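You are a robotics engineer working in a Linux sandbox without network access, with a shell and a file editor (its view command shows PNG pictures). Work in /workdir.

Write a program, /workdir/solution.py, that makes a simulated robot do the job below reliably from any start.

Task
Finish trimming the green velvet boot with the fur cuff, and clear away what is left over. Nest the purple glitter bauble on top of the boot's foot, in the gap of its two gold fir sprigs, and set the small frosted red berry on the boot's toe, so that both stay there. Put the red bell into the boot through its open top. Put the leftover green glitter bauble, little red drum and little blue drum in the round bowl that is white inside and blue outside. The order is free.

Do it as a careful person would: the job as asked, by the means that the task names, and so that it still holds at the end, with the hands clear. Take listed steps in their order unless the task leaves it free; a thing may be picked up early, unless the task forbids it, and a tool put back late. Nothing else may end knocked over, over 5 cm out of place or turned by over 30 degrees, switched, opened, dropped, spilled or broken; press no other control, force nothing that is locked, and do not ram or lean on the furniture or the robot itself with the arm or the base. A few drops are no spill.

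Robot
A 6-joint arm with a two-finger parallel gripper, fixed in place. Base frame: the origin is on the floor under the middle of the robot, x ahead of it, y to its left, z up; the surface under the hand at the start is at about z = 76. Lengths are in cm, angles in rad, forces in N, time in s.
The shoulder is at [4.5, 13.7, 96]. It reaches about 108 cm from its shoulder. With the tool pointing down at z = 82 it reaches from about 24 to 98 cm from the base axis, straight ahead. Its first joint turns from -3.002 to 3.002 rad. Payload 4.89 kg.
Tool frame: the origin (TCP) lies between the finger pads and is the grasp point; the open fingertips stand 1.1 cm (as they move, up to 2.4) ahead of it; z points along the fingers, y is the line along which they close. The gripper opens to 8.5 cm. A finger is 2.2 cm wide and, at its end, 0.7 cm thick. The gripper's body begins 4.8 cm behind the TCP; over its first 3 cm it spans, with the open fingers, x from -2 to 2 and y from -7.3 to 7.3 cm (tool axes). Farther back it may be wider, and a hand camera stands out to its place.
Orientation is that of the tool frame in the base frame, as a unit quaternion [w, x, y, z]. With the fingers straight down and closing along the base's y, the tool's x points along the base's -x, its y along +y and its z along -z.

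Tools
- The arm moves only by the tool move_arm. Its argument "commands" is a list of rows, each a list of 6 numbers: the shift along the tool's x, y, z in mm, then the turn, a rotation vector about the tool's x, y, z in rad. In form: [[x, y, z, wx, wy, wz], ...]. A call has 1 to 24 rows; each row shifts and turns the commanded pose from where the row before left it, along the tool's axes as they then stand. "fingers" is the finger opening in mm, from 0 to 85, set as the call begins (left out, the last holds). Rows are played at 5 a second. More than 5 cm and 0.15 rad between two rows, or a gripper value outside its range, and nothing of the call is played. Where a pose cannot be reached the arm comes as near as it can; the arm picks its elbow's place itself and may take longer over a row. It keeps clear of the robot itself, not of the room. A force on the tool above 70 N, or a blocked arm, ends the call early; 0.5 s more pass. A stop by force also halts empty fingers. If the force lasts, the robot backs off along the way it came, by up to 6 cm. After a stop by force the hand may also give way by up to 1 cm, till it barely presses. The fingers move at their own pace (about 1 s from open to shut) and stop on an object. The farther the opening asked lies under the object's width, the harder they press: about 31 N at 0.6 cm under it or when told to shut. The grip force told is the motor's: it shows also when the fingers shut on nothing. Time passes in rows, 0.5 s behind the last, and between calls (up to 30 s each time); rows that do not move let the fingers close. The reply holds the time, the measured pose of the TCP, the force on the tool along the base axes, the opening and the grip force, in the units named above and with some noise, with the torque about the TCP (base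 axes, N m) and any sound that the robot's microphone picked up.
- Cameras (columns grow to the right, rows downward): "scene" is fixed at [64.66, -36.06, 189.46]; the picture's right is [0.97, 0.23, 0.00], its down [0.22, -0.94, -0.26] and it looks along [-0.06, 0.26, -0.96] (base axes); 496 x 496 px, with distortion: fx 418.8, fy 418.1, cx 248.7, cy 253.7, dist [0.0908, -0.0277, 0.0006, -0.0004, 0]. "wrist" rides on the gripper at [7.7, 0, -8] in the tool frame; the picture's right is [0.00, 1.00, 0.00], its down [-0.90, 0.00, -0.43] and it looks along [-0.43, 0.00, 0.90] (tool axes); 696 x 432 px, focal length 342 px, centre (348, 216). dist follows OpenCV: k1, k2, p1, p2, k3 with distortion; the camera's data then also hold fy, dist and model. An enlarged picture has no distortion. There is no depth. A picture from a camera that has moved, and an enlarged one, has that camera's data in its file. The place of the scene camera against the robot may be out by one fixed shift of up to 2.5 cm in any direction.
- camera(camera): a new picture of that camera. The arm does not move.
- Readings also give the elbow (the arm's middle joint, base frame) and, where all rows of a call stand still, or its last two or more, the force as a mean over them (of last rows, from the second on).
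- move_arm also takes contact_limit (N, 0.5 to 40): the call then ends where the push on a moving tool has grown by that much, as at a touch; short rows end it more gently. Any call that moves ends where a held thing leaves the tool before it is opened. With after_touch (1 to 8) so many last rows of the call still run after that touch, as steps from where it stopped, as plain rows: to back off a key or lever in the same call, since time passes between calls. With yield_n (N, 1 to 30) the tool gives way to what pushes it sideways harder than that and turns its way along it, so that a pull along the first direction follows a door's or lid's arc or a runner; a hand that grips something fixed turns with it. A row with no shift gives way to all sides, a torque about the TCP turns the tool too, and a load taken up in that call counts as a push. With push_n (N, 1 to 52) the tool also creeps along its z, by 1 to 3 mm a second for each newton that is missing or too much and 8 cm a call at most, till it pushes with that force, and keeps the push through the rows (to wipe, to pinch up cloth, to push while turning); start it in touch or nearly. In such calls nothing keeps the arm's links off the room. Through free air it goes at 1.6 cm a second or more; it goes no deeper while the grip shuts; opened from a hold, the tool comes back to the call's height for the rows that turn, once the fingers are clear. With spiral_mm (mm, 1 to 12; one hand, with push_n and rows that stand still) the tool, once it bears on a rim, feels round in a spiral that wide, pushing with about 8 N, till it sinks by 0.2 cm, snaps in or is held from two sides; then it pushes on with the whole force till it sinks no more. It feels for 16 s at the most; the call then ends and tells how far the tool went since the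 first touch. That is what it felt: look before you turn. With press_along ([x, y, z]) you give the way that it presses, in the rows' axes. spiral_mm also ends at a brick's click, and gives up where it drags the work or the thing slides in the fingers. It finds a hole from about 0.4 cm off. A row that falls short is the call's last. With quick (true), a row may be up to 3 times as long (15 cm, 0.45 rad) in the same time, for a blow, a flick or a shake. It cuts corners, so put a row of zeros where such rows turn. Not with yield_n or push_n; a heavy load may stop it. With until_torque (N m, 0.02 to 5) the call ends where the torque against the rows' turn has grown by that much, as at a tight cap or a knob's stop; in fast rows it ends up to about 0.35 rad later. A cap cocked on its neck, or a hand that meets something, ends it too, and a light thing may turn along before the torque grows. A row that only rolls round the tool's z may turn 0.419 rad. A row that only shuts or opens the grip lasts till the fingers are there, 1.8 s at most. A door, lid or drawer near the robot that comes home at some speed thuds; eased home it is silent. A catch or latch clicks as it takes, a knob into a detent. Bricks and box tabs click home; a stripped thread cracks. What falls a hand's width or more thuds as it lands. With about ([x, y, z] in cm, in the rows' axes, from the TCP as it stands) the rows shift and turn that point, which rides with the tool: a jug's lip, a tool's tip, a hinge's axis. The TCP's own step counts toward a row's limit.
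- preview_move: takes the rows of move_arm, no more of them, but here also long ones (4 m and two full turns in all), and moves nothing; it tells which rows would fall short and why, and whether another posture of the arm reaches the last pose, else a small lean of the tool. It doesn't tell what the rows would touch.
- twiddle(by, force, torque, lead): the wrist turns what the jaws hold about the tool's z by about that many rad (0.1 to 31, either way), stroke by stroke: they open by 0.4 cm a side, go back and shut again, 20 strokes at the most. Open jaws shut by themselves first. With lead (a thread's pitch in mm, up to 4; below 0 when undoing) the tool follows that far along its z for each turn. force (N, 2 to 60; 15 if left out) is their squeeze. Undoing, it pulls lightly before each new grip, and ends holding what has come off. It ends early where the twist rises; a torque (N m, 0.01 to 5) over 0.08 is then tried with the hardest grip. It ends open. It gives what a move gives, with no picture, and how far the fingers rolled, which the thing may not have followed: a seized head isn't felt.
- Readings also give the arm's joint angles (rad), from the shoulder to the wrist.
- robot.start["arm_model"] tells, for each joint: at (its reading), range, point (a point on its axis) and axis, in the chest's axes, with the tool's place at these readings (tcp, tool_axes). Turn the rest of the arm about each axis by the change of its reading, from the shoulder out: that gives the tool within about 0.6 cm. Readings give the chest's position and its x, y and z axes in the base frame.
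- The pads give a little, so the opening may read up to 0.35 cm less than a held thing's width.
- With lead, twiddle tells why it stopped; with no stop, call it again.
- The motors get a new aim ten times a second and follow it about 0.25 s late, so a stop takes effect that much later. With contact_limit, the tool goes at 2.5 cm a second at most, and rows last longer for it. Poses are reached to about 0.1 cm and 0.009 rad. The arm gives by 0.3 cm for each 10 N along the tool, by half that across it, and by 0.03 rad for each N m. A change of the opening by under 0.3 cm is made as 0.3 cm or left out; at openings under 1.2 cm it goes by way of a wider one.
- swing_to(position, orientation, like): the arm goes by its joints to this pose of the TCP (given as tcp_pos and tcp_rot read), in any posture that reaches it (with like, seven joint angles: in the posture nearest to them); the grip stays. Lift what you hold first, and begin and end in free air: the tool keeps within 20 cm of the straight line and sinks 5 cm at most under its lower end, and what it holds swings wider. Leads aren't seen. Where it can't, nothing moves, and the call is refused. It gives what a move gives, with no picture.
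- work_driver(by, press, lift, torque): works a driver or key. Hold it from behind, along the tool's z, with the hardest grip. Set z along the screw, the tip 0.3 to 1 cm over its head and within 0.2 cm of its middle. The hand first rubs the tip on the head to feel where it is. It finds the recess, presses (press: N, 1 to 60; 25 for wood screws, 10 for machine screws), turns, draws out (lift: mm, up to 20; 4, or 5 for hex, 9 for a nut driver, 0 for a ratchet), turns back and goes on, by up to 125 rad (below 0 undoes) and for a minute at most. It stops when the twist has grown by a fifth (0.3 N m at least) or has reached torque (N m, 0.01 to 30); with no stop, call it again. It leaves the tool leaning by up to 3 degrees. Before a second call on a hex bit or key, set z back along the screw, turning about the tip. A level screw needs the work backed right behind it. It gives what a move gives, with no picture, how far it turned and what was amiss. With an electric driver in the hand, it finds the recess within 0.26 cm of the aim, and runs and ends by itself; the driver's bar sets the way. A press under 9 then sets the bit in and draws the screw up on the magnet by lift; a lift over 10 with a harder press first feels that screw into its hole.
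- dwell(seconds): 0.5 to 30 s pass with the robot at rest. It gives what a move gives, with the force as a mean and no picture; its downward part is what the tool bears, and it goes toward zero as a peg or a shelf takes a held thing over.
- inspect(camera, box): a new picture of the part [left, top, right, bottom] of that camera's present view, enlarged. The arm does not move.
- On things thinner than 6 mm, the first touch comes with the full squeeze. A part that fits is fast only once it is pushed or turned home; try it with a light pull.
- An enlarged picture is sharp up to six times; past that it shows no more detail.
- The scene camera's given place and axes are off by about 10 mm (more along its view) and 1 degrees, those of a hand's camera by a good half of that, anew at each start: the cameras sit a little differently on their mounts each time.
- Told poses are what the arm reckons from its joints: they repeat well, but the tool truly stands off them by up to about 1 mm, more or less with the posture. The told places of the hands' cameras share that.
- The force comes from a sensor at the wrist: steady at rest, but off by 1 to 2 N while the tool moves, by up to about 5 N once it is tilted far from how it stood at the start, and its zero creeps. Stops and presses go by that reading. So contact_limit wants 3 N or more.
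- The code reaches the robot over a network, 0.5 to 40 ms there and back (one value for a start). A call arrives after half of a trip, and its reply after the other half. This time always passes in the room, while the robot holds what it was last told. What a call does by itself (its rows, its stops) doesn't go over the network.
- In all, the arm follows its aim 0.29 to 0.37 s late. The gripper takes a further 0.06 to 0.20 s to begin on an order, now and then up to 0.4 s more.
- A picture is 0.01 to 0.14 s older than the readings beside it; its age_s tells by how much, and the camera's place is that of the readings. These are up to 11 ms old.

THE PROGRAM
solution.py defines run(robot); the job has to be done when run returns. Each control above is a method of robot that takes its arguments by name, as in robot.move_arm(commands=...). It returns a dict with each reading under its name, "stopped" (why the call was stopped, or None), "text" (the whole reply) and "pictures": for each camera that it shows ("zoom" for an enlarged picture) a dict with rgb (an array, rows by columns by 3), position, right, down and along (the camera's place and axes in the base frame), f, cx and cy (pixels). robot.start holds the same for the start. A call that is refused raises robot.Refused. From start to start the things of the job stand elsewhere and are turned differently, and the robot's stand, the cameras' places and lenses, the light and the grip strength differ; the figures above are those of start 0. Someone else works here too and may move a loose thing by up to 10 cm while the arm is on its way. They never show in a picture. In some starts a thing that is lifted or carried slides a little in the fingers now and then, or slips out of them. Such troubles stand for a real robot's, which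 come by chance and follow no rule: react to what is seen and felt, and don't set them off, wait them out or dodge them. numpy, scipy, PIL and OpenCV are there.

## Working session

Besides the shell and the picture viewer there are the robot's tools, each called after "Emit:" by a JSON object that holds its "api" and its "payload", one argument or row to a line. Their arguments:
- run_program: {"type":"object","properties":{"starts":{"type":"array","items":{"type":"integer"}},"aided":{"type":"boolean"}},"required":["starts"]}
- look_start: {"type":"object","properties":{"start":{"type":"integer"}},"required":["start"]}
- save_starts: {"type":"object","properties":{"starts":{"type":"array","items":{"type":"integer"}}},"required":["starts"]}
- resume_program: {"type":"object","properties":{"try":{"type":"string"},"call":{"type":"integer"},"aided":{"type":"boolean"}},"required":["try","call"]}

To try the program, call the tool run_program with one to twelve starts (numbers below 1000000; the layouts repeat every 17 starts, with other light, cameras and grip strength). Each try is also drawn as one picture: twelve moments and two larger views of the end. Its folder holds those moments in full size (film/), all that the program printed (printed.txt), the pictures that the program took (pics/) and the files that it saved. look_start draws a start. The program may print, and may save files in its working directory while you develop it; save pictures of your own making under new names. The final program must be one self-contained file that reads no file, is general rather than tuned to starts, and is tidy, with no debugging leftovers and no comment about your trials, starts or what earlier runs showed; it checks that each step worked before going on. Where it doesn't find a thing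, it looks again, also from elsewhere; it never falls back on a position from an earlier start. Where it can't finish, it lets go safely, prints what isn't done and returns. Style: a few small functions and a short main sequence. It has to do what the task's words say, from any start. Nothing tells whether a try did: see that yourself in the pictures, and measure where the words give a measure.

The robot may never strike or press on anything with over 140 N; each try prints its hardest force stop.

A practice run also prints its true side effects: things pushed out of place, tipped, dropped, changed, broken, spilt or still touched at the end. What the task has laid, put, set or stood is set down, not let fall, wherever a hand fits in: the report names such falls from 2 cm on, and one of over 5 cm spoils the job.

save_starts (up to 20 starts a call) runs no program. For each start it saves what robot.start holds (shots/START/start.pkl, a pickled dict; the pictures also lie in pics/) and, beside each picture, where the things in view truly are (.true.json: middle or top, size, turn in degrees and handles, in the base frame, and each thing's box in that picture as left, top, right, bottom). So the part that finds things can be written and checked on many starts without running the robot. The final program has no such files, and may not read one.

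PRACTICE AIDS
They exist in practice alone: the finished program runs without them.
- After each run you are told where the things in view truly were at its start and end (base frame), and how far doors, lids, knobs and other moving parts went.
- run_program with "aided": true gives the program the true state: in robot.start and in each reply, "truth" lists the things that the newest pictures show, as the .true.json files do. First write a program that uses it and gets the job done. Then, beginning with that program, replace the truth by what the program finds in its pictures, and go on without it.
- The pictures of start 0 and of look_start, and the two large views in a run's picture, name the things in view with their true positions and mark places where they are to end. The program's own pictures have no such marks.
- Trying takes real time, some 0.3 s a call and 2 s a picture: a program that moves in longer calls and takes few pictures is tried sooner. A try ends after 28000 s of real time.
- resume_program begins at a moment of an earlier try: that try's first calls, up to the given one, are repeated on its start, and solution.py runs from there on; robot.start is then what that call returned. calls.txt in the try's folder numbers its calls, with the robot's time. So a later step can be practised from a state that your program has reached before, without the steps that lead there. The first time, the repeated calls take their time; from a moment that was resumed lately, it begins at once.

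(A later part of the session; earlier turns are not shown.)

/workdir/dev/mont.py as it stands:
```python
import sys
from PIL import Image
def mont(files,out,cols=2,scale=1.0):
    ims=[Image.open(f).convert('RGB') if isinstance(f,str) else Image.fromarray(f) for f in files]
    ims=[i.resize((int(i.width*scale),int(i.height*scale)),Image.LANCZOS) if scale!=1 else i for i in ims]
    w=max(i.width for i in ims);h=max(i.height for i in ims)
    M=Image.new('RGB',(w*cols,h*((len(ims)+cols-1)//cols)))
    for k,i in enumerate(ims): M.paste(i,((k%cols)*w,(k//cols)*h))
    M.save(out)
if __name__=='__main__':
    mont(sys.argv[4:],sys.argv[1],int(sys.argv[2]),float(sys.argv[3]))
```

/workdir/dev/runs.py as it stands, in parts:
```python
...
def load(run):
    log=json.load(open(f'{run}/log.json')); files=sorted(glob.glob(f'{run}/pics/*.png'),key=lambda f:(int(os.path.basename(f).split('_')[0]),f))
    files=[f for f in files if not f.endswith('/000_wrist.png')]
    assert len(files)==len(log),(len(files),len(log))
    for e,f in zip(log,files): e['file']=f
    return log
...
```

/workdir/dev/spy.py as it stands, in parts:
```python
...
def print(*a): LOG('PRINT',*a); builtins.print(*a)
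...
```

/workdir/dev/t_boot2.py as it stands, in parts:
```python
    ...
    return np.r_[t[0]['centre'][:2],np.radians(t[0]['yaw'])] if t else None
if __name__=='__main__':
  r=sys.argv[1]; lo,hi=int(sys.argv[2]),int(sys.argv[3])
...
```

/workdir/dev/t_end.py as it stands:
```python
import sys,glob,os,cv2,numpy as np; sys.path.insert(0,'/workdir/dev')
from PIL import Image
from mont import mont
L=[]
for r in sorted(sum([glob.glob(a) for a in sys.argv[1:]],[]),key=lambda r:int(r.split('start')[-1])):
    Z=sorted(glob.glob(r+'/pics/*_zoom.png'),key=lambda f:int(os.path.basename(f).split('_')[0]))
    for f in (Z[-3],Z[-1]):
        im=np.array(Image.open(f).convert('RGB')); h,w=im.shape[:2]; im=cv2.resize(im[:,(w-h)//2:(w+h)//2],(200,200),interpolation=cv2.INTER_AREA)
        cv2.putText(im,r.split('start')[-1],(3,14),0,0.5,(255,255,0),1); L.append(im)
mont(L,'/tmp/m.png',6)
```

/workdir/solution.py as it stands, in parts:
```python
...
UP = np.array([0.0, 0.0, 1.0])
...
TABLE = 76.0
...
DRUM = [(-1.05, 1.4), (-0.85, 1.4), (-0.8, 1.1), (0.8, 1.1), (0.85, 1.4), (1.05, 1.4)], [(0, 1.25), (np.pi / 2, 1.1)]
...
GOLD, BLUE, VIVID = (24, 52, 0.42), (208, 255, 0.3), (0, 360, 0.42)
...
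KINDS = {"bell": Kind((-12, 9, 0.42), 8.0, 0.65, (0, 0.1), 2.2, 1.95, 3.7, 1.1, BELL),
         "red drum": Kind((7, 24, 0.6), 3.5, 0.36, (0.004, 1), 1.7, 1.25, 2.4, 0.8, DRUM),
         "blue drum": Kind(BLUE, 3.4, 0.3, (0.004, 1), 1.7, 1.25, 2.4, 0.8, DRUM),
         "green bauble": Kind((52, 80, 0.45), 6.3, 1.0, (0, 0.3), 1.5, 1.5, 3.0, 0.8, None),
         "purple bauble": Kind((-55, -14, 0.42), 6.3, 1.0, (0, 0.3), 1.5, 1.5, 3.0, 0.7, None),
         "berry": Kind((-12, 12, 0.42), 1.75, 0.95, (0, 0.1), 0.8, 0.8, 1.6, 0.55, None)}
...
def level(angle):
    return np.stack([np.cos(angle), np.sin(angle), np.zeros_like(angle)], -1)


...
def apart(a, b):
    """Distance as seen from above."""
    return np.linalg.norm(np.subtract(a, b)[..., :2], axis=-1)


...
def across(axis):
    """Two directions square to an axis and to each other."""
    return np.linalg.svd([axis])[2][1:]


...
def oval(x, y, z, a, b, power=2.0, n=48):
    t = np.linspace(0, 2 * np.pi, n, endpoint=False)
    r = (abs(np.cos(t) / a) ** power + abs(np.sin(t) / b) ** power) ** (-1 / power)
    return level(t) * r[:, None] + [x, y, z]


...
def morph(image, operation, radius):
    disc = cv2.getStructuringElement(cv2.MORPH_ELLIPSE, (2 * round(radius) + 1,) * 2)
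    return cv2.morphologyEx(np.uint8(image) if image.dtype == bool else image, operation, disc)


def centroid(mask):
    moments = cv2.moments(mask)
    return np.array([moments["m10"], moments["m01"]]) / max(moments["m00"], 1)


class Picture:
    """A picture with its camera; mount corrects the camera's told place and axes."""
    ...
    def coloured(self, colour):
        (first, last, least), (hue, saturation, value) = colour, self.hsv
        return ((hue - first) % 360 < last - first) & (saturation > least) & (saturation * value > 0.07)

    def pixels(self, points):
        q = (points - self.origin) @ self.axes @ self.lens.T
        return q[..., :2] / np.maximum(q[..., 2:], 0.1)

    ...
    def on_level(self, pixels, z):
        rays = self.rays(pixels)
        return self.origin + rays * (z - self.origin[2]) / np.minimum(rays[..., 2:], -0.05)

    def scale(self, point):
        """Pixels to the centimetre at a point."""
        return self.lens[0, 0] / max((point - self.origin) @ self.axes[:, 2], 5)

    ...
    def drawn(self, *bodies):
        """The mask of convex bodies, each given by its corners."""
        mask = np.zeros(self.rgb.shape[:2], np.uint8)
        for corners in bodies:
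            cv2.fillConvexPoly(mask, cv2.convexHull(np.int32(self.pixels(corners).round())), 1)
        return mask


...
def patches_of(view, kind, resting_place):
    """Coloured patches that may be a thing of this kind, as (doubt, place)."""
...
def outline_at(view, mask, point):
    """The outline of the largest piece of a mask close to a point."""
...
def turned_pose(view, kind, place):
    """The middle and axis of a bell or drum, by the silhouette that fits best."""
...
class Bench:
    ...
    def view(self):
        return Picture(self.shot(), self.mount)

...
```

```bash
cd /workdir && python3 dev/t_end.py 'runs/022_*'; ls -la /tmp/m.png; cat runs/022_start622229/printed.txt; sed -n 330,912p solution.py | head -c 29000
```

```text
-rw-r--r-- 1 agent agent 1542532 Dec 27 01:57 /tmp/m.png
red drum: what lies there has the wrong shape
Done: the boot is trimmed and the leftovers are in the bowl.
        if place is None or not 15 < apart(place, SHOULDER) < 115:
            continue
        unit = view.scale(place)
        size = np.log(box[4] / unit ** 2 * (view.rays(middle) @ view.axes[:, 2]) / kind.area)
        if abs(size) < 1.3:
            r = np.hypot(columns - middle[0], rows - middle[1]) / unit
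            body, ring = r < 0.9 * kind.radius, abs(r - kind.radius - 1.6) < 1
            doubt = abs(size) + abs(np.log((own[body].mean() + 0.1) / (kind.fill + 0.1)))
            doubt += 0.5 * abs(np.log(box[2] / box[3])) + (4 * own + 3 * vivid - 2 * gold)[ring].mean()
            found.append((doubt + (not kind.gold[0] <= gold[body].mean() <= kind.gold[1]), place))
    return found


def outline_at(view, mask, point):
    """The outline of the largest piece of a mask close to a point."""
    unit, pixel = view.scale(point), view.pixels(point).tolist()
    outlines = cv2.findContours(morph(mask, cv2.MORPH_CLOSE, 0.1 * unit), cv2.RETR_EXTERNAL, cv2.CHAIN_APPROX_NONE)[0]
    outlines = [outline for outline in outlines if cv2.pointPolygonTest(outline, pixel, True) > -unit]
    if not outlines:
        raise Trouble("it is not where it was")
    return max(outlines, key=cv2.contourArea)


def sphere(view, outline):
    """The direction in which a ball shows, and its radius over its distance."""
    rays = view.rays(outline[:, 0])
    towards = rays.mean(0) / np.linalg.norm(rays.mean(0))
    middle, radius = cv2.minEnclosingCircle(np.float32(1000 * rays @ across(towards).T))
    return towards + np.divide(middle, 1000) @ across(towards), radius / 1000


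def ball_pose(view, kind, place):
    """The middle of a bauble or berry, and the level direction in which its cap or stem sticks out."""
    direction, radius = sphere(view, outline_at(view, solid(view, kind, view.scale(place)), place))
    distance = (place[2] - view.origin[2]) / direction[2]
    if abs(radius * distance / kind.radius - 1) > 0.22:
        raise Trouble("what lies there has the wrong size")
    middle, ways = view.origin + distance * direction, level(np.arange(72) * np.pi / 36)
    unit, light = view.scale(middle), view.logs.mean(0)
    detail = blur(abs(blur(light, 0.02 * unit) - blur(light, 0.06 * unit)), 0.1 * unit)
    shown = sum(view.sample(detail, middle + (kind.radius + out) * ways) for out in (0.4, 0.6, 0.8, 1.0))
    return middle, ways[shown.argmax()]


def turned_pose(view, kind, place):
    """The middle and axis of a bell or drum, by the silhouette that fits best."""
    def silhouette(middle, axis):
        circle = oval(0, 0, 0, 1, 1, n=20)[:, :2] @ across(axis)
        rings = [middle + along * axis + radius * circle for along, radius in profile]
        return view.drawn(*map(np.concatenate, zip(rings, rings[1:])))

    (profile, rests), fits = kind.shape, []
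    mask = view.coloured(kind.colour) | view.coloured(GOLD) & (kind.shape is DRUM)
    mask &= view.drawn(place + oval(0, 0, 0, kind.radius + 0.8, kind.radius + 0.8)) > 0
    seen = cv2.fillPoly(view.drawn(), [outline_at(view, mask, place)], 1)
    for pitch, height in rests:
        for yaw in np.arange(0, 2 * np.pi, 0.06) if pitch < 1 else [0.0]:
            axis = np.cos(pitch) * level(yaw) + np.sin(pitch) * UP
            middle = view.on_level(centroid(seen), place[2] - kind.height + height)
            middle += middle - view.on_level(centroid(silhouette(middle, axis)), middle[2])
            drawn = silhouette(middle, axis)
            fits.append(((drawn & seen).sum() / (drawn | seen).sum(), middle, axis))
    overlap, middle, axis = max(fits, key=lambda fit: fit[0])
    if overlap < 0.6:
        raise Trouble("what lies there has the wrong shape")
    return middle, axis


def measured(view, kind, place):
    return (turned_pose if kind.shape else ball_pose)(view, kind, place)


def clutter(view, place):
    """Points on other coloured things near a place; what is broad and blue may be as tall as the glue gun."""
    unit, points = view.scale(place), []
    tall = morph(view.coloured(BLUE), cv2.MORPH_OPEN, 0.5 * unit)
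    low = morph(view.coloured(VIVID) & ~view.coloured((15, 50, 0)), cv2.MORPH_OPEN, 0.15 * unit)
    for mask, heights in ((tall, (2, 4, 6, 8)), (low, (2,))):
        pixels = 6 * np.argwhere(mask[::6, ::6])[:, ::-1]
        pixels = pixels[apart(view.on_level(pixels, place[2]), place) > 3]
        points += [view.on_level(pixels, TABLE + z) for z in heights]
    return np.concatenate(points)


# ---------------------------------------------------------------- the arm

def pointing(yaw, lean=(0.0, 0.0, 0.0)):
    """Fingers down, the camera behind them as seen along yaw, then leant by a rotation vector."""
    return Rotation.from_rotvec(lean).as_matrix() @ spin(yaw) @ np.diag([-1.0, 1.0, -1.0])


def orientations(yaw, most=0.7):
    """Tool orientations to choose from: all round from yaw, upright and leaning, but not down on the camera."""
    leans = [angle * level(yaw + way) for angle in np.arange(0.08, most, 0.08) for way in np.arange(12) * np.pi / 6]
    R = np.concatenate([pointing(yaw + np.arange(36) * np.pi / 18, lean) for lean in [np.zeros(3)] + leans])
    return R[R[:, 2, 0] > -0.6]


def lean_of(R):
    return np.arccos(np.clip(-R[..., 2, 2], -1, 1))


def posture(p, R):
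    """The first joint's angle, the distance from shoulder to wrist and the last joint's angle at a pose."""
    wrist = p - 24.2 * R[..., 2] - SHOULDER
    first = heading(wrist) - np.arcsin(np.minimum(1, 13.35 / apart(wrist, 0)))
    side = level(first + np.pi / 2)
    back = np.cross(side, R[..., 2])
    back /= np.linalg.norm(back, axis=-1, keepdims=True)
    stretch = np.linalg.norm(wrist + 10 * back - 13.35 * side, axis=-1)
    return first, stretch, np.arctan2(-(back * R[..., 1]).sum(-1), (back * R[..., 0]).sum(-1))


def in_reach(p, R):
    _, stretch, last = posture(p, R)
    return (stretch > 17.5) & (stretch < 80.8) & (abs(last) < 2.85)


def above(p, R):
    """The place at travelling height from which the tool comes to p along its fingers."""
    return p + R[..., 2] * (np.maximum(0, TRAVEL - p[..., 2]) / R[..., 2, 2])[..., None]


def fingertip(opening):
    """How far the fingertips stand ahead of the TCP."""
    return min(2.4, np.sqrt(5.71 ** 2 - (opening / 2 - 0.5) ** 2) - 3.2)


def sag(R, opening):
    """How far the lowest corner of a leaning fingertip lies under the middle between the tips."""
    return 1.1 * abs(R[..., 2, 0]) + (opening / 2 + 0.7) * abs(R[..., 2, 1])


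def hand_boxes(opening):
    """The hand as boxes (low corner, high corner) in the tool frame."""
    t, w = fingertip(opening), opening / 2
    finger = [[[-1.1, w, t - 2], [1.1, w + 0.8, t]], [[-1.2, w, t - 4], [1.2, w + 1.4, t - 2]],
              [[-1.8, 0, t - 5.2], [1.8, w + 2.1, t - 4]], [[-2, 0, t - 6.6], [2, w + 3.1, t - 5.2]],
              [[-2, 0, t - 8], [2, 5.3 + w / 2, t - 6.6]], [[-2, 0, -12], [2, 6.4 + w / 4, t - 8]]]
    body = [[[-3.8, -3.8, -30], [3.8, 3.8, -7.5]], [[-6.2, -2, -13], [0, 2, -8.3]], [[4, -2, -12], [10.2, 2, -6.5]]]
    return np.concatenate([finger, np.sort(np.multiply(finger, [1, -1, 1]), axis=1), body])


def clearance(p, R, boxes, cloud):
    """The least distance between the boxes of a tool at p, R and a cloud of points."""
    local = (cloud - p) @ R
    out = np.maximum(boxes[:, None, 0] - local, local - boxes[:, None, 1])
    return (np.linalg.norm(np.maximum(out, 0), axis=-1) + np.minimum(out.max(-1), 0)).min(initial=9.0)


class Arm:
    """Moves the tool; a pose is the TCP's place p and the tool's axes R."""

    def __init__(self, robot):
        self.robot, self.state = robot, robot.start

    @property
    def pose(self):
        return (np.array(self.state["tcp_pos"], float),
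                Rotation.from_quat(np.roll(self.state["tcp_rot"], -1)).as_matrix())

    @property
    def holding(self):
        return self.state["opening"] > 0.9 and self.state["gripper_force"] > 3

    def rows(self, poses, step, turn=0.14):
        (p0, R0), rows = self.pose, []
        for p1, R1 in poses:
            turning = Rotation.from_matrix(R0.T @ R1).as_rotvec()
            n = max(1, int(np.ceil(max(np.linalg.norm(p1 - p0) / step, np.linalg.norm(turning) / turn))))
            for i in range(n):
                R = R0 @ Rotation.from_rotvec(turning * i / n).as_matrix()
                rows.append(np.r_[10 * (p1 - p0) @ R / n, turning / n].tolist())
            p0, R0 = p1, R1
        return rows

    def follow(self, poses, step=4.5, **options):
        """Moves through the poses, and tells whether it got to the last of them without a stop."""
        rows = self.rows(poses, step)
        for i in range(0, len(rows), 24):
            self.state = self.robot.move_arm(commands=rows[i:i + 24], **options)
            if self.state["stopped"]:
                return False
        return np.linalg.norm(self.pose[0] - poses[-1][0]) < 1.0

    def move(self, poses, step=4.5, **options):
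        if not self.follow(poses, step, **options):
            raise Trouble(self.state["stopped"] or "the arm fell short")

    def grip(self, opening):
        self.state = self.robot.move_arm(commands=[[0.0] * 6] * 3, fingers=float(10 * min(opening, 8.5)))

    def route(self, p, R):
        """Poses on an arc round the robot, drawn in from the far edge of the table."""
        def polar(p, R):
            bearing, first = heading(p - SHOULDER), posture(p, R)[0]
            lean = Rotation.align_vectors([R[:, 2]], [-UP])[0]
            yaw = first + wrap(heading(-lean.inv().apply(R[:, 0])) - first)
            return np.array([bearing, apart(p, SHOULDER), p[2], yaw, *lean.as_rotvec() @ spin(bearing)])

        a, b, poses = polar(*self.pose), polar(p, R), []
        n = int(max(abs(b - a) * [max(a[1], b[1]), 1, 1, 30, 30, 30, 30]) / 3.2) + 1
        for t in np.arange(1, n + 1) / n:
            bearing, radius, z, yaw, *lean = a + (b - a) * t
            radius -= min(max(radius - 86, 0), 60 * abs(b[0] - a[0]) * min(t, 1 - t))
            q, Q = at_height(SHOULDER + radius * level(bearing), z), pointing(yaw, spin(bearing) @ lean)
            stretch = posture(q, Q)[1]
            poses.append((q + (np.clip(stretch, 17, 81) - stretch) * level(bearing), Q))
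        return poses

    def rise(self):
        p, R = self.pose
        if p[2] < TRAVEL - 0.5:
            self.move([(above(p, R), R)], step=3)

    def travel(self, p, R, **options):
        self.rise()
        self.move(self.route(above(p, R), R), **options)

    def choose(self, p, R, cost, gap=lambda i: 9.0, room=1.0):
        """Which of the poses is cheapest, counting a gap under room as a cost, and in reach, from above too."""
        first, _, last = posture(p, R)
        cost = cost + 0.03 * abs(last - posture(*self.pose)[2]) + 3 * np.maximum(0, abs(first) - 1.9)
        cost, ranked = np.where(in_reach(p, R) & in_reach(above(p, R), R), cost, np.inf), []
        for i in np.argsort(cost)[:2500]:
            if np.isinf(cost[i]) or len(ranked) > 11 and cost[i] > ranked[11][0]:
                break
            insort(ranked, (cost[i] + 3 * max(0, 1 - gap(i) / room) ** 2, i))
        for _, i in ranked[:12]:
            rows = self.rows(self.route(above(p[i], R[i]), R[i])[::-4][::-1] + [(p[i], R[i])], 99, 9)
            if "fall short" not in self.robot.preview_move(commands=rows)["text"]:
                return i
        raise Hopeless("it is out of reach")

    def aim(self, point, z=TRAVEL, slant=np.zeros(3), lengthwise=np.zeros(3)):
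        """Points the hand camera down at a point, with the given direction lying across its picture."""
        R = orientations(heading(point - SHOULDER))
        ray, eye = R @ [-0.22, 0, 0.975], R @ CAMERA
        p = point - ray * ((point[2] - z - eye[:, 2]) / ray[:, 2])[:, None] - eye
        askew = np.arccos(np.clip(ray @ (slant - UP) / np.linalg.norm(slant - UP), -1, 1))
        outside = np.maximum(0, apart(p + eye, SHOULDER) - 92)
        i = self.choose(p, R, askew + 0.8 * lean_of(R) + 0.05 * outside + 0.5 * abs(R[..., 0] @ lengthwise))
        self.travel(p[i], R[i])


# ---------------------------------------------------------------- what is where

class Bench:
    """The arm with its cameras, and where the things were last seen."""

    def __init__(self, robot):
        self.robot, self.arm = robot, Arm(robot)
        self.mount, self.places, self.bumps = np.zeros(6), {}, np.zeros((0, 3))
        self.taken_from, self.lifts = {}, 0
        self.middle = at_height(SHOULDER + 55 * level(heading(self.arm.pose[0] - SHOULDER)), TABLE)

    def overview(self):
        boxes = [[x, y, x + 192, y + 192] for x in (0, 152, 304) for y in (0, 152, 304)]
        return stitched([self.robot.inspect(camera="scene", box=box)["pictures"]["zoom"] for box in boxes], 1280)

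    def shot(self):
        return self.robot.camera(camera="wrist")["pictures"]["wrist"]

    def view(self):
        return Picture(self.shot(), self.mount)

    def enlarged(self, view, point, size):
        """A closer picture of the part of a view round a point."""
        half = view.size / 2 * np.clip(size * view.scale(point) / view.size[1], 0.17, 1)
        middle = np.clip(view.pixels(point), half, view.size - half)
        box = np.r_[middle - half, middle + half].astype(int).tolist()
        return Picture(self.robot.inspect(camera="wrist", box=box)["pictures"]["zoom"], self.mount)

    def survey(self):
        """Notes roughly where everything is, and calibrates the hand camera over the middle of it."""
        scene, shots = self.overview(), []
        likely = {name: self.sightings(scene, name, limit=2) for name in ["boot", "bowl", *KINDS]}
        self.places = {name: places[0] for name, places in likely.items() if places}
        bearing = heading(np.median([*self.places.values(), self.middle], 0) - SHOULDER)
        self.middle = at_height(SHOULDER + 55 * level(bearing), TABLE)
        for shift, turn, z, lean in (((0, 9, 0), -1.2, 100, 0), ((8, 0, 0), 0, 96, 0.25),
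                                     ((0, -9, 0), 1.2, 101, 0), ((-6, 0, 0), 0, 101, -0.15)):
            R = pointing(bearing + turn, -lean * level(bearing + turn + np.pi / 2))
            ray, eye = R @ [-0.33, 0, 0.94], R @ CAMERA
            self.arm.travel(self.middle + spin(bearing) @ shift - ray * (TABLE - z - eye[2]) / ray[2] - eye, R)
            shots.append(self.shot())
        self.mount = calibrated(shots)
        for name in ("bowl", "boot"):
            with suppress(Hopeless):
                self.find(name)

    def resting_place(self, view, pixel, height):
        """Where a thing that shows at a pixel lies: on the foot, in the bowl or on the table; not in the boot."""
        boot, bowl = self.places.get("boot"), self.places.get("bowl")
        if boot is not None:
            if apart(view.on_level(pixel, RIM), placed(MOUTH, boot)) < 3.8:
                return None
            if (abs(within(view.on_level(pixel, FOOT + height), boot) - (5.3, -0.3, FOOT)) < (4.8, 3.7, 3)).all():
                return view.on_level(pixel, FOOT + height)
        in_bowl = bowl is not None and apart(view.on_level(pixel, BRIM), bowl) < 6
        return view.on_level(pixel, height + (HOLLOW if in_bowl else TABLE))

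    def sightings(self, view, name, near=None, limit=1.0):
        """The places at which a picture may show a thing, the likeliest first."""
        if name in KINDS:
            found = patches_of(view, KINDS[name], self.resting_place)
            if KINDS[name].shape is DRUM and name in self.taken_from:
                found += [(2 * doubt, place) for doubt, place in patches_of(view, DRUMHEAD, self.resting_place)]
        else:
            found = poses_of(view, name, *((view.on_level(view.size / 2, TABLE), 80) if near is None else (near, 18)))
        found = [(doubt + (0 if near is None else 0.01 * apart(place, near)), place) for doubt, place in found]
        return [place for doubt, place in sorted(found, key=lambda entry: entry[0]) if doubt < limit]

    def look(self, name, guess):
        """Points the hand camera at where a thing is thought to be; gives the place it shows at and the picture."""
        if name == "boot":
            self.arm.aim(placed((2.5, 0, FOOT + 1), guess), TRAVEL + 4.5, -0.12 * level(guess[2]), level(guess[2]))
        else:
            self.arm.aim(at_height(guess, TABLE + 3))
        view = self.view()
        for place in self.sightings(view, name, guess, 2.5 if name in KINDS else 1)[:3]:
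            if name not in KINDS or self.sightings(self.enlarged(view, place, 10), name, place):
                return place, view
        raise Hopeless(f"the {name} does not show there")

    def guesses(self, name):
        """Places to look at for a thing: where it last was, what the scene camera shows, and round about."""
        last = [self.places[name]] if name in self.places else []
        yield from last
        for turn in (0.5, -0.5, 0):
            likely = self.sightings(self.overview(), name, limit=3)
            yield from [place for place in likely if apart(place, self.middle) < 70][:2]
            yield SHOULDER + spin(turn) @ (self.middle - SHOULDER)
        for place in [*last, self.places.get("boot", self.middle), self.places.get("bowl", self.middle)]:
            around = place + oval(0, 0, 0, 12, 12, n=4)
            yield from around[apart(around, SHOULDER) < 95]

    def find(self, name):
        """Brings the hand camera over a thing; gives its place and the picture."""
        for guess in self.guesses(name):
            with suppress(Hopeless):
                for _ in range(3):
                    place, view = self.look(name, guess)
                    if apart(place, guess) < 3 and (name != "boot" or abs(wrap(place[2] - guess[2])) < 0.4):
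                        self.places[name] = place
                        return place, view
                    guess = place
        raise Hopeless(f"the {name} is nowhere to be seen")

    def contents(self, bowl):
        """Notes and tells where the things that were moved show in the bowl, which the hand camera is over."""
        middle, found = at_height(bowl, HOLLOW + 1.5), {}
        view = self.enlarged(self.view(), middle, 14)
        inside = view.drawn(placed(oval(0, 0, BRIM, 5.5, 5.5), bowl))
        for name in (name for name in self.taken_from if STEPS[name].goal == "bowl"):
            shown = morph(view.coloured(KINDS[name].colour), cv2.MORPH_OPEN, 2) & inside
            if shown.sum() > 0.15 * KINDS[name].area * view.scale(middle) ** 2:
                found[name] = view.on_level(centroid(shown), middle[2])
        self.places.update(found)
        return found

    def obstacles(self, name, near, floor, *more):
        """Points on the other things round a place."""
        others = [surface(other, place) for other, place in self.places.items() if other != name]
        cloud = np.concatenate([*others, self.bumps, *more])
        return cloud[(apart(cloud, near) < 18) & (cloud[:, 2] > floor + 0.1)]


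# ---------------------------------------------------------------- picking and placing

def grasp(bench, name, middle, axis, view):
    """The pose and opening with which to take a thing: square to its axis, clear of the floor and its neighbours."""
    kind = KINDS[name]
    R, slack = paired(orientations(heading(axis), 1.1), [1.8, 1.0])
    opening, along = kind.width + slack, axis @ R
    off = np.arcsin(np.clip(abs(along[:, 1]), 0, 1))
    if kind.shape is DRUM:
        cost = np.minimum(3 * (np.pi / 2 - off), 0.4 + 3 * off)
    else:
        cost = (16 if kind.shape else 1.5) * off ** 2 + 0.6 * (name == "purple bauble") * (along[:, 0] > 0)
    depth = np.minimum(kind.depth, (kind.height - 0.25 - sag(R, opening)) / -R[:, 2, 2])
    cost = cost + lean_of(R) - 0.5 * slack + np.where(depth < 0.15, np.inf, 4 * (1 - depth / kind.depth) ** 2)
    p = middle - R[..., 2] * (fingertip(kind.width) - depth)[:, None]
    cloud = bench.obstacles(name, middle, middle[2] - kind.height, clutter(view, middle))
    i = bench.arm.choose(p, R, cost, lambda i: clearance(p[i], R[i], hand_boxes(opening[i]), cloud), 1.2)
    return p[i], R[i], opening[i]


def pick(bench, name):
    """Takes a thing up; gives its middle and axis in the tool frame."""
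    arm, kind = bench.arm, KINDS[name]
    place, view = bench.find(name)
    middle, axis = measured(bench.enlarged(view, place, 7), kind, place)
    p, R, opening = grasp(bench, name, at_height(middle, place[2]), axis, view)
    if "boot" in bench.places and clearance(p, R, hand_boxes(opening), surface("boot", bench.places["boot"])) < 0:
        raise Hopeless("the fingers do not fit in between it and the boot")
    arm.travel(p, R, fingers=10 * opening)
    arm.move([(p - 4 * R[:, 2], R)], step=3, contact_limit=10)
    if apart(measured(bench.view(), kind, place)[0], middle) > 0.5:
        raise Trouble("it has moved")
    if not arm.follow([(p, R)], contact_limit=5):
        tips = [(0, side * (opening / 2 + 0.35), fingertip(opening)) for side in (-1, 1)]
        bench.bumps = np.r_[bench.bumps, arm.pose[0] + tips @ R.T]
        raise Trouble("the fingers met something")
    arm.grip(0)
    if not arm.holding or not 0.6 * kind.width < arm.state["opening"] < kind.width + 0.7:
        arm.grip(opening)
        raise Trouble("the grip missed")
    bench.taken_from[name], bench.lifts = (p, R), bench.lifts + 1
    del bench.places[name]
    arm.rise()
    return (middle - p) @ R, axis @ R


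def bauble_in_hand(bench, kind, held):
    """Where the held bauble now sits in the tool frame, as it may have slid."""
    (p, R), view = bench.arm.pose, bench.view()
    direction, radius = sphere(view, outline_at(view, view.coloured(kind.colour), p + R @ held))
    seen = (view.origin + direction * 1.46 / radius - p) @ R * [1, 0, 1]
    return seen if np.linalg.norm(seen - held) < 1.3 else held


def pose_in_boot(bench, name, boot, held, axis):
    """The bell as deep in the boot's shaft as the hand fits."""
    R, deep = paired(orientations(boot[2]), [1.3, 2, 2.7, 3.4, 4.1])
    body, mouth = held + 0.8 * axis, placed(MOUTH, boot)
    p = mouth + R[..., 2] * deep[:, None] - R @ body
    cost = 2 * lean_of(R) - 0.25 * deep + 0.3 * abs(R[..., 0] @ level(boot[2]))
    boxes = np.r_[hand_boxes(bench.arm.state["opening"] + 0.8), [[body - (2, 1.9, 3), body + (2, 1.9, 1.5)]]]
    cloud = bench.obstacles(name, mouth, FOOT)
    i = bench.arm.choose(p, R, cost, lambda i: clearance(p[i], R[i], boxes, cloud))
    return p[i] - R[i, :, 2], R[i]


def pose_on_foot(bench, name, boot, held, axis):
    """Bauble or berry resting on the foot, the fingers clear of sprigs and cuff, the bauble's cap to the shaft."""
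    kind, toeward = KINDS[name], level(boot[2])
    spots = np.add(TOE, [(0.6, 0, 0)]) if name == "berry" else np.add(GAP, [(0.4, 0.2, 0), (0.6, 0.4, 0)])
    R, spot = paired(orientations(boot[2]), range(len(spots)))
    p = placed(spots, boot)[spot] + kind.height * UP - R @ held
    lift = np.maximum(0, FOOT + 0.1 + sag(R, kind.width + 0.4) - (p + 2.4 * R[..., 2])[:, 2])
    p += lift[:, None] * UP
    cost = 0.7 * lean_of(R) + 3 * lift + 0.1 * (spot - R[..., 0] @ toeward) + 0.5 * abs(R @ axis @ UP)
    cost += 0.2 * (-1 if name == "berry" else 1) * (R @ axis @ toeward)
    boxes, cloud = hand_boxes(kind.width + 0.4), bench.obstacles(name, placed(GAP, boot), FOOT)
    i = bench.arm.choose(p, R, cost, lambda i: clearance(p[i], R[i], boxes, cloud))
    return p[i], R[i]


def pose_in_bowl(bench, name, bowl, held, axis):
    """The drums rim to rim and the bauble before them, its cap outward; further round where that spot is taken."""
    spot = {"red drum": (-0.7, -1.5, 0), "blue drum": (-0.7, 1.5, 0), "green bauble": (2.1, 0, 0)}[name]
    kind, yaw = KINDS[name], heading(bowl - SHOULDER) + np.pi / 2
    R, turn = paired(orientations(yaw, 0.3), np.arange(-5, 7) * np.pi / 6)
    middle, way = at_height(bowl, HOLLOW + kind.height) + spin(yaw + turn) @ spot, level(yaw + turn)
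    others = np.reshape(list(bench.contents(bowl).values()), (-1, 3))
    crowding = (np.maximum(0, 2.7 - apart(middle[:, None], others)) ** 2).sum(1)
    aligned = abs((R[..., 1] * way).sum(1)) if kind.shape else (R @ axis * way).sum(1)
    p = middle - R @ held
    i = bench.arm.choose(p, R, 2 * crowding + 0.2 * abs(turn) + 3 * lean_of(R) - 4 * aligned)
    return p[i], R[i]


def set_down(arm, p, R, slack, heights=(-np.inf, np.inf)):
    """Lowers what is held till it touches, lets go if that is within the heights over p, and draws back."""
    arm.move([(p - 3.5 * R[:, 2], R)], step=3)
    if arm.follow([(p - 0.8 * R[:, 2], R)], contact_limit=4):
        arm.follow([(p + R[:, 2], R)], step=0.15, contact_limit=3)
    if not heights[0] < (p - arm.pose[0]) @ R[:, 2] < heights[1]:
        raise Trouble("it does not touch down where it should")
    arm.grip(arm.state["opening"] + slack)
    arm.move([(arm.pose[0] - 3 * R[:, 2], R)], step=0.7)
    arm.rise()


def put(bench, name, held, axis):
    """Carries the held thing to the boot or bowl, as it now stands, and sets it down there."""
    step, place = STEPS[name], np.full(3, np.inf)
    for _ in range(4):
        before, place = place, bench.find(step.goal)[0]
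        if name == "purple bauble":
            held = bauble_in_hand(bench, KINDS[name], held)
        p, R = step.pose(bench, name, place, held, axis)
        bench.arm.travel(p, R)
        if stands_at(bench.view(), step.goal, place) or apart(place, before) < 0.5:
            set_down(bench.arm, p, R, step.slack, step.heights)
            bench.places[name] = p + R @ held
            return
    raise Trouble(f"the {step.goal} does not stay where it is")


def recover(bench, name):
    """Frees the hand after a mishap: what it still holds goes back to where it was taken from."""
    arm = bench.arm
    for _ in range(3):
        with suppress(Trouble, bench.robot.Refused):
            if arm.holding:
                arm.travel(*bench.taken_from[name])
                set_down(arm, *bench.taken_from[name], 1.0)
            bench.places.setdefault(name, at_height(arm.pose[0], TABLE + 1.5))
            return arm.rise()
    raise Hopeless("the hand does not come free")


# ---------------------------------------------------------------- checking

def shows_in_shaft(bench, boot, slant):
    mouth = placed(MOUTH, boot)
    bench.arm.aim(at_height(mouth, FOOT + 3), TRAVEL + 4.5, slant * level(boot[2]))
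    view = bench.enlarged(bench.view(), mouth, 12)
    red, green, _ = np.moveaxis(blur(view.rgb, 3), -1, 0)
    shown = (red > 2 * green + 4) & view.drawn(placed(inset(OPENING, RIM, 0.5), boot))
    return shown.sum() > 0.8 * view.scale(at_height(mouth, TABLE)) ** 2


def is_in_boot(bench, name):
    """It is in if it shows down the shaft, or was let go in the mouth and shows nowhere outside; there it stays."""
    if name in bench.places:
        boot, view = bench.find("boot")
        hidden = apart(bench.places[name], placed(MOUTH, boot)) < 1.5 and not bench.sightings(view, name, limit=0.8)
        if any(shows_in_shaft(bench, boot, slant) for slant in (0, 0.25)) or hidden:
            del bench.places[name]
    return name not in bench.places


def is_on_foot(bench, name):
    boot, view = bench.find("boot")
    spot, leeway = (TOE, (2.2, 2.3, 2)) if name == "berry" else (GAP, (1.4, 1.3, 2))
    for place in bench.sightings(bench.enlarged(view, placed(spot, boot), 14), name, placed(spot, boot), 1.6):
        if place[2] > FOOT and (abs(within(place, boot) - spot) < leeway).all():
            bench.places[name] = place
            return True
    return False


def is_in_bowl(bench, name):
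    """It shows from above or, like a drum on its head, at a slant."""
    bowl = bench.find("bowl")[0]
    if name in bench.contents(bowl):
        return True
    bench.arm.aim(at_height(bowl, HOLLOW), slant=0.5 * level(heading(bowl - SHOULDER)))
    return name in bench.contents(bowl)


# For each thing: where it goes, the pose for that, how far the fingers open there, between what heights
# over that pose it may be let go, and its check.
Step = namedtuple("Step", "goal pose slack heights check")
INTO_BOWL = Step("bowl", pose_in_bowl, 0.7, (-0.85, 3.2), is_in_bowl)
ONTO_FOOT = Step("boot", pose_on_foot, 0.45, (-0.85, 0.9), is_on_foot)
STEPS = {"bell": Step("boot", pose_in_boot, 0.8, (-2.0, 0.5), is_in_boot),
         "red drum": INTO_BOWL, "blue drum": INTO_BOWL, "green bauble": INTO_BOWL,
         "berry": ONTO_FOOT, "purple bauble": ONTO_FOOT}


def settle(bench, name):
    """Moves a thing to where it belongs till it is seen there, and tells whether it is."""
    for _ in range(5):
        try:
            if name in bench.taken_from and STEPS[name].check(bench, name):
                return True
            put(bench, name, *pick(bench, name))
        except (Trouble, bench.robot.Refused) as trouble:
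            print(f"{name}: {trouble}")
            recover(bench, name)
            if isinstance(trouble, Hopeless):
                break
    return False


d
```

View /tmp/m.png

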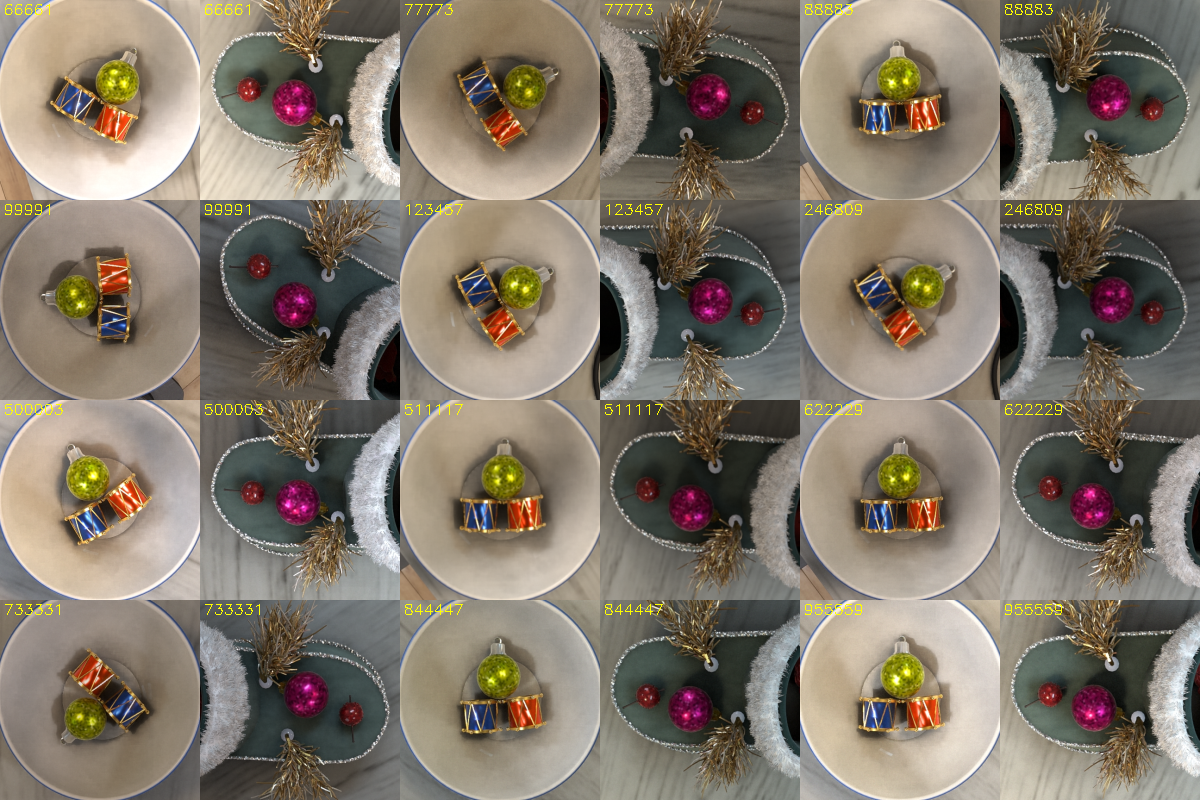

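```bash
cd /workdir && sed -n 30,85p runs/022_start622229/calls.txt | cut -c1-150; ls runs/022_start622229/pics | grep png | sed -n 1,60p | tr '\n' ' '; tail -25 solution.py
```

```text
30 34.6 s inspect
31 34.7 s preview_move
32 35.8 s move_arm
33 35.8 s camera
34 35.9 s inspect
35 36.0 s inspect
36 36.2 s preview_move
37 41.1 s move_arm
38 47.0 s move_arm
39 47.0 s camera
40 49.5 s move_arm
41 51.3 s move_arm
42 53.2 s move_arm
43 53.2 s preview_move
44 55.5 s move_arm
45 55.5 s camera
46 60.2 s preview_move
47 61.5 s move_arm
48 61.5 s camera
49 62.6 s move_arm
50 64.4 s move_arm
51 67.4 s move_arm
52 68.9 s move_arm
53 70.6 s move_arm
54 71.7 s move_arm
55 71.7 s preview_move
56 73.0 s move_arm
57 73.0 s camera
58 73.9 s preview_move
59 76.0 s move_arm
60 76.0 s camera
61 76.1 s inspect
62 76.1 s preview_move
63 79.0 s move_arm
64 79.0 s camera
65 79.1 s inspect
66 79.2 s inspect
67 79.4 s preview_move
68 82.1 s move_arm
69 87.8 s move_arm
70 87.8 s camera
71 89.6 s move_arm
72 89.6 s preview_move
73 90.9 s move_arm
74 90.9 s camera
75 91.0 s inspect
76 91.0 s inspect
77 91.3 s preview_move
78 92.4 s move_arm
79 98.2 s move_arm
80 98.2 s camera
81 100.7 s move_arm
82 102.6 s move_arm
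83 104.5 s move_arm
84 104.5 s preview_move
85 107.0 s move_arm
000_scene.png 000_wrist.png 001_zoom.png 002_zoom.png 003_zoom.png 004_zoom.png 005_zoom.png 006_zoom.png 007_zoom.png 008_zoom.png 009_zoom.png 012_wrist.png 014_wrist.png 017_wrist.png 019_wrist.png 023_wrist.png 027_wrist.png 030_wrist.png 034_wrist.png 035_zoom.png 038_wrist.png 039_zoom.png 040_zoom.png 046_wrist.png 053_wrist.png 057_wrist.png 068_wrist.png 071_wrist.png 072_zoom.png 076_wrist.png 077_zoom.png 078_zoom.png 083_wrist.png 087_wrist.png 088_zoom.png 089_zoom.png 094_wrist.png 101_wrist.png 102_wrist.png 103_zoom.png 106_wrist.png 117_wrist.png 118_wrist.png 119_zoom.png 122_wrist.png 123_zoom.png 124_zoom.png 129_wrist.png 136_wrist.png 137_wrist.png 138_zoom.png 142_wrist.png 152_wrist.png 153_wrist.png 154_zoom.png 157_wrist.png 158_zoom.png 159_zoom.png 164_wrist.png 171_wrist.png             if name in bench.taken_from and STEPS[name].check(bench, name):
                return True
            put(bench, name, *pick(bench, name))
        except (Trouble, bench.robot.Refused) as trouble:
            print(f"{name}: {trouble}")
            recover(bench, name)
            if isinstance(trouble, Hopeless):
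                break
    return False


def run(robot):
    bench, done = Bench(robot), dict.fromkeys(STEPS, False)
    try:
        bench.survey()
        for _ in range(4):
            lifts = bench.lifts
            for name in STEPS:
                done[name] = settle(bench, name)
            if bench.lifts == lifts:
                break
    except (Trouble, robot.Refused) as trouble:
        print(f"Stopped: {trouble}")
    left = [name for name in STEPS if not done[name]]
    print(f"Not done: {', '.join(left)}." if left else "Done: the boot is trimmed and the leftovers are in the bowl.")
```

```bash
cd /workdir && python3 - <<'E'
from PIL import Image, ImageDraw
d='runs/022_start622229/pics/'
n=['076_wrist','078_zoom','083_wrist','087_wrist','089_zoom','094_wrist']
m=Image.new('RGB',(696*3,432*2))
for i,k in enumerate(n):
    im=Image.open(d+k+'.png').convert('RGB').resize((696,432))
    ImageDraw.Draw(im).text((5,5),k,fill=(255,255,0))
    m.paste(im,(696*(i%3),432*(i//3)))
m.resize((1566,648)).save('/tmp/rd.png')
E
```

```text
(no output)
```

View /tmp/rd.png

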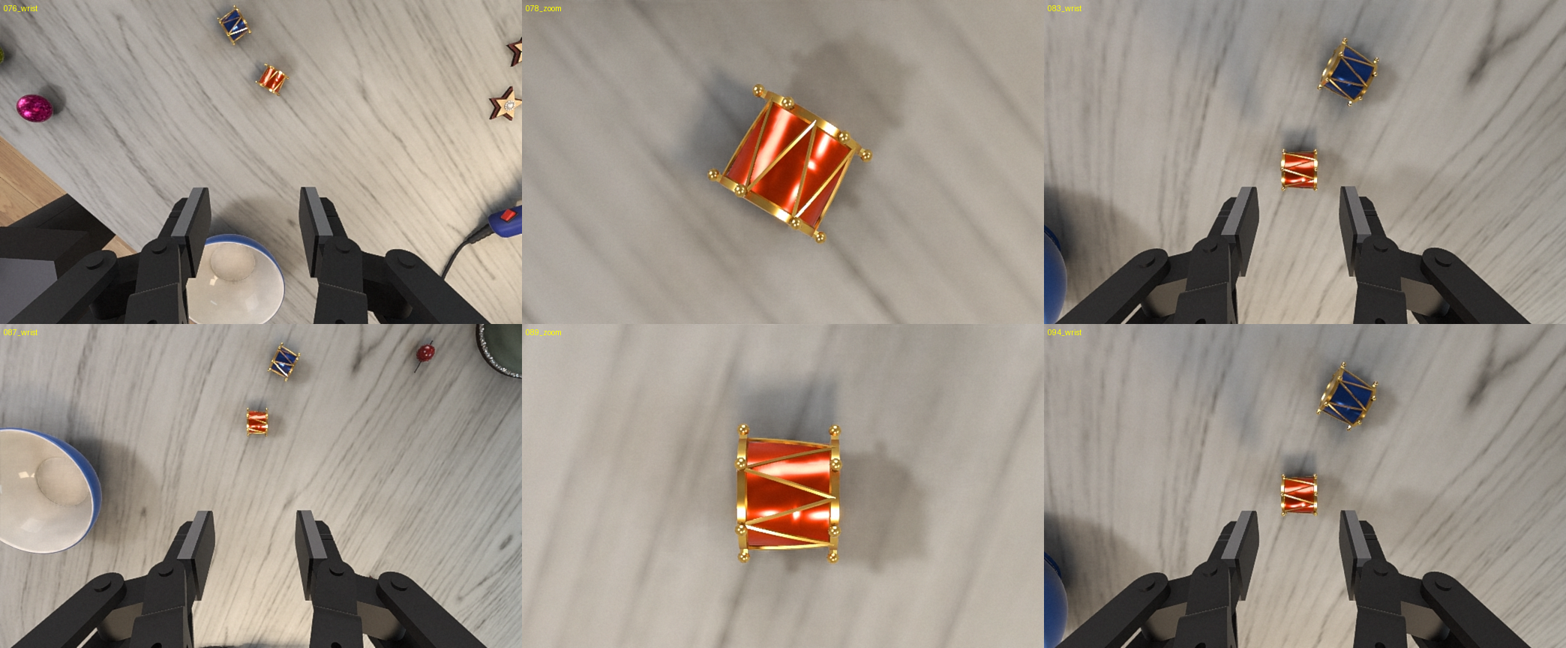

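```bash
cd /workdir && cat runs/022_start622229/pics/083_wrist.json | head -c 700; echo; python3 - <<'E'
import json, numpy as np, cv2
from PIL import Image
import solution as S
d='runs/022_start622229/pics/'
out=[]
for k in ('083_wrist','094_wrist'):
    j=json.load(open(d+k+'.json')); j['rgb']=np.array(Image.open(d+k+'.png').convert('RGB'))
    for key in ('position','right','down','along'): j[key]=np.array(j[key])
    v=S.Picture(j); kind=S.KINDS['red drum']
    place=v.on_level(np.array([341.,227.]),77.25)
    mask=v.coloured(kind.colour)|v.coloured(S.GOLD)
    mask&=v.drawn(place+S.oval(0,0,0,kind.radius+.8,kind.radius+.8))>0
    seen=cv2.fillPoly(v.drawn(),[S.outline_at(v,mask,place)],1)
    try: print(k,S.turned_pose(v,kind,place),seen.sum())
    except S.Trouble as t: print(k,t,seen.sum())
    c=lambda a:a[185:270,300:385]
    out.append(np.hstack([c(j['rgb']),np.dstack([c(mask)*255]*3),np.dstack([c(seen)*255]*3)]).astype(np.uint8))
Image.fromarray(np.vstack(out)).resize((85*3*4,85*2*4),Image.NEAREST).save('/tmp/rd2.png')
E
```

```text
{"position": [41.77, -38.68, 90.99], "right": [0.9058, -0.4239, -0.0032], "down": [-0.3818, -0.8191, 0.4281], "along": [-0.1841, -0.3866, -0.9037], "f": 342.3, "cx": 348.0, "cy": 216.0, "age_s": 0.045}
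083_wrist what lies there has the wrong shape 1328
094_wrist (array([ 38.4860273, -44.9516779,  77.25     ]), array([ 0.91981591, -0.39235022,  0.        ])) 2002
```

View /tmp/rd2.png

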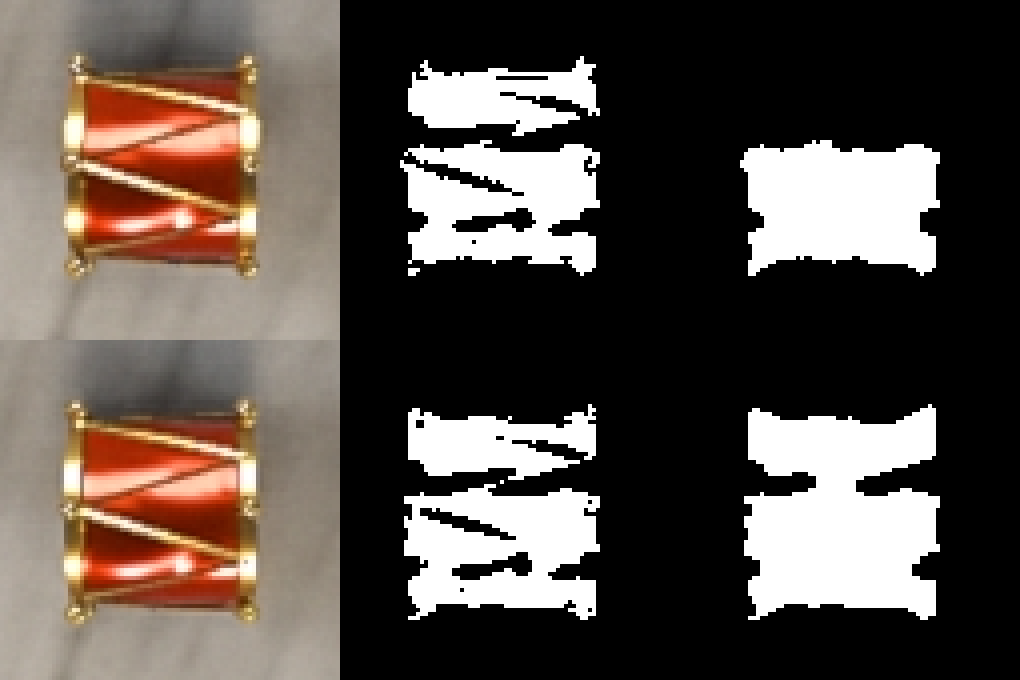

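```bash
cd /workdir && nproc && cat > dev/t_glare.py <<'E'
import sys, json, glob, os, numpy as np, cv2
sys.path.insert(0,'/workdir')
from PIL import Image
from multiprocessing import Pool
import solution as S
from solution import *
cv2.setNumThreads(1)
def load(p):
    j=json.load(open(p[:-4]+'.json')); j['rgb']=np.array(Image.open(p).convert('RGB'))
    for key in ('position','right','down','along'): j[key]=np.array(j[key])
    return Picture(j)
def fit(view, kind, place, close):
    def silhouette(middle, axis):
        circle = oval(0, 0, 0, 1, 1, n=20)[:, :2] @ across(axis)
        rings = [middle + along * axis + radius * circle for along, radius in profile]
        return view.drawn(*map(np.concatenate, zip(rings, rings[1:])))
    (profile, rests), fits = kind.shape, []
    mask = view.coloured(kind.colour) | view.coloured(GOLD) & (kind.shape is DRUM)
    mask &= view.drawn(place + oval(0, 0, 0, kind.radius + 0.8, kind.radius + 0.8)) > 0
    if close: mask = morph(mask, cv2.MORPH_CLOSE, close*view.scale(place))
    seen = cv2.fillPoly(view.drawn(), [outline_at(view, mask, place)], 1)
    for pitch, height in rests:
        for yaw in np.arange(0, 2 * np.pi, 0.06) if pitch < 1 else [0.0]:
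            axis = np.cos(pitch) * level(yaw) + np.sin(pitch) * UP
            middle = view.on_level(centroid(seen), place[2] - kind.height + height)
            middle += middle - view.on_level(centroid(silhouette(middle, axis)), middle[2])
            drawn = silhouette(middle, axis)
            fits.append(((drawn & seen).sum() / (drawn | seen).sum(), middle, axis))
    return max(fits, key=lambda f: f[0])
def one(run):
    # the pictures of a pick: two zooms in a row, then the next wrist picture
    pics=sorted(glob.glob(run+'/pics/*.png')); names=[os.path.basename(p) for p in pics]; out=[]
    picks=[i for i in range(11,len(pics)-1) if 'zoom' in names[i] and 'zoom' in names[i-1] and 'wrist' in names[i+1]]
    for i in picks:
        z=load(pics[i])
        for name in ('bell','red drum','blue drum'):
            kind=KINDS[name]
            f=[x for x in patches_of(z,kind,lambda v,px,h:v.on_level(px,TABLE+h)) if x[0]<1]
            if not f: continue
            place=min(f,key=lambda x:x[0])[1]
            if np.linalg.norm(z.pixels(place)-z.size/2)>90: continue
            for p,v in ((pics[i],z),(pics[i+1],load(pics[i+1]))):
                try: r=[fit(v,kind,place,c) for c in (0,0.2,0.3)]
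                except Trouble: continue
                out.append((p,name,[(float(o),m.tolist(),a.tolist()) for o,m,a in r]))
    return out
if __name__=='__main__':
    runs=[r for g in sys.argv[1:] for r in sorted(glob.glob(g))]
    with Pool(os.cpu_count()) as P: res=sum(P.map(one,runs),[])
    json.dump(res,open('/tmp/glare.json','w'))
    for name in ('bell','red drum','blue drum'):
        for cam in ('zoom','wrist'):
            rs=[r for p,n,r in res if n==name and cam in p]
            for k,c in enumerate((0,0.2,0.3)):
                o=np.array([r[k][0] for r in rs]); d=np.array([apart(r[k][1],r[0][1]) for r in rs])
                a=np.degrees([np.arccos(min(1,abs(np.dot(r[k][2],r[0][2])))) for r in rs])
                print(f"{name:9} {cam:5} n={len(rs)} close {c}: overlap lowest {np.sort(o)[:3].round(2)} median {np.median(o):.2f} shift max {d.max():.2f} turn max {a.max():.0f}")
E
OMP_NUM_THREADS=1 timeout 560 python3 dev/t_glare.py 'runs/020_*' 'runs/021_*' 'runs/022_*'
```

```text
2
bell      zoom  n=29 close 0: overlap lowest [0.85 0.88 0.88] median 0.92 shift max 0.00 turn max 0
bell      zoom  n=29 close 0.2: overlap lowest [0.85 0.88 0.88] median 0.92 shift max 0.01 turn max 0
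bell      zoom  n=29 close 0.3: overlap lowest [0.85 0.88 0.88] median 0.93 shift max 0.01 turn max 0
bell      wrist n=29 close 0: overlap lowest [0.69 0.77 0.77] median 0.86 shift max 0.00 turn max 0
bell      wrist n=29 close 0.2: overlap lowest [0.7  0.77 0.77] median 0.86 shift max 0.04 turn max 3
bell      wrist n=29 close 0.3: overlap lowest [0.71 0.77 0.78] median 0.86 shift max 0.04 turn max 3
red drum  zoom  n=30 close 0: overlap lowest [0.82 0.85 0.85] median 0.92 shift max 0.00 turn max 0
red drum  zoom  n=30 close 0.2: overlap lowest [0.82 0.86 0.86] median 0.93 shift max 0.01 turn max 3
red drum  zoom  n=30 close 0.3: overlap lowest [0.82 0.85 0.86] median 0.92 shift max 0.02 turn max 3
red drum  wrist n=30 close 0: overlap lowest [0.5  0.72 0.74] median 0.86 shift max 0.00 turn max 0
red drum  wrist n=30 close 0.2: overlap lowest [0.74 0.76 0.77] median 0.88 shift max 0.47 turn max 5
red drum  wrist n=30 close 0.3: overlap lowest [0.75 0.76 0.77] median 0.89 shift max 0.48 turn max 7
blue drum zoom  n=29 close 0: overlap lowest [0.82 0.84 0.85] median 0.92 shift max 0.00 turn max 0
blue drum zoom  n=29 close 0.2: overlap lowest [0.82 0.84 0.86] median 0.93 shift max 0.02 turn max 2
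blue drum zoom  n=29 close 0.3: overlap lowest [0.82 0.84 0.86] median 0.93 shift max 0.02 turn max 2
blue drum wrist n=29 close 0: overlap lowest [0.69 0.74 0.77] median 0.84 shift max 0.00 turn max 0
blue drum wrist n=29 close 0.2: overlap lowest [0.73 0.75 0.79] median 0.87 shift max 0.05 turn max 3
blue drum wrist n=29 close 0.3: overlap lowest [0.75 0.76 0.8 ] median 0.87 shift max 0.06 turn max 3
```

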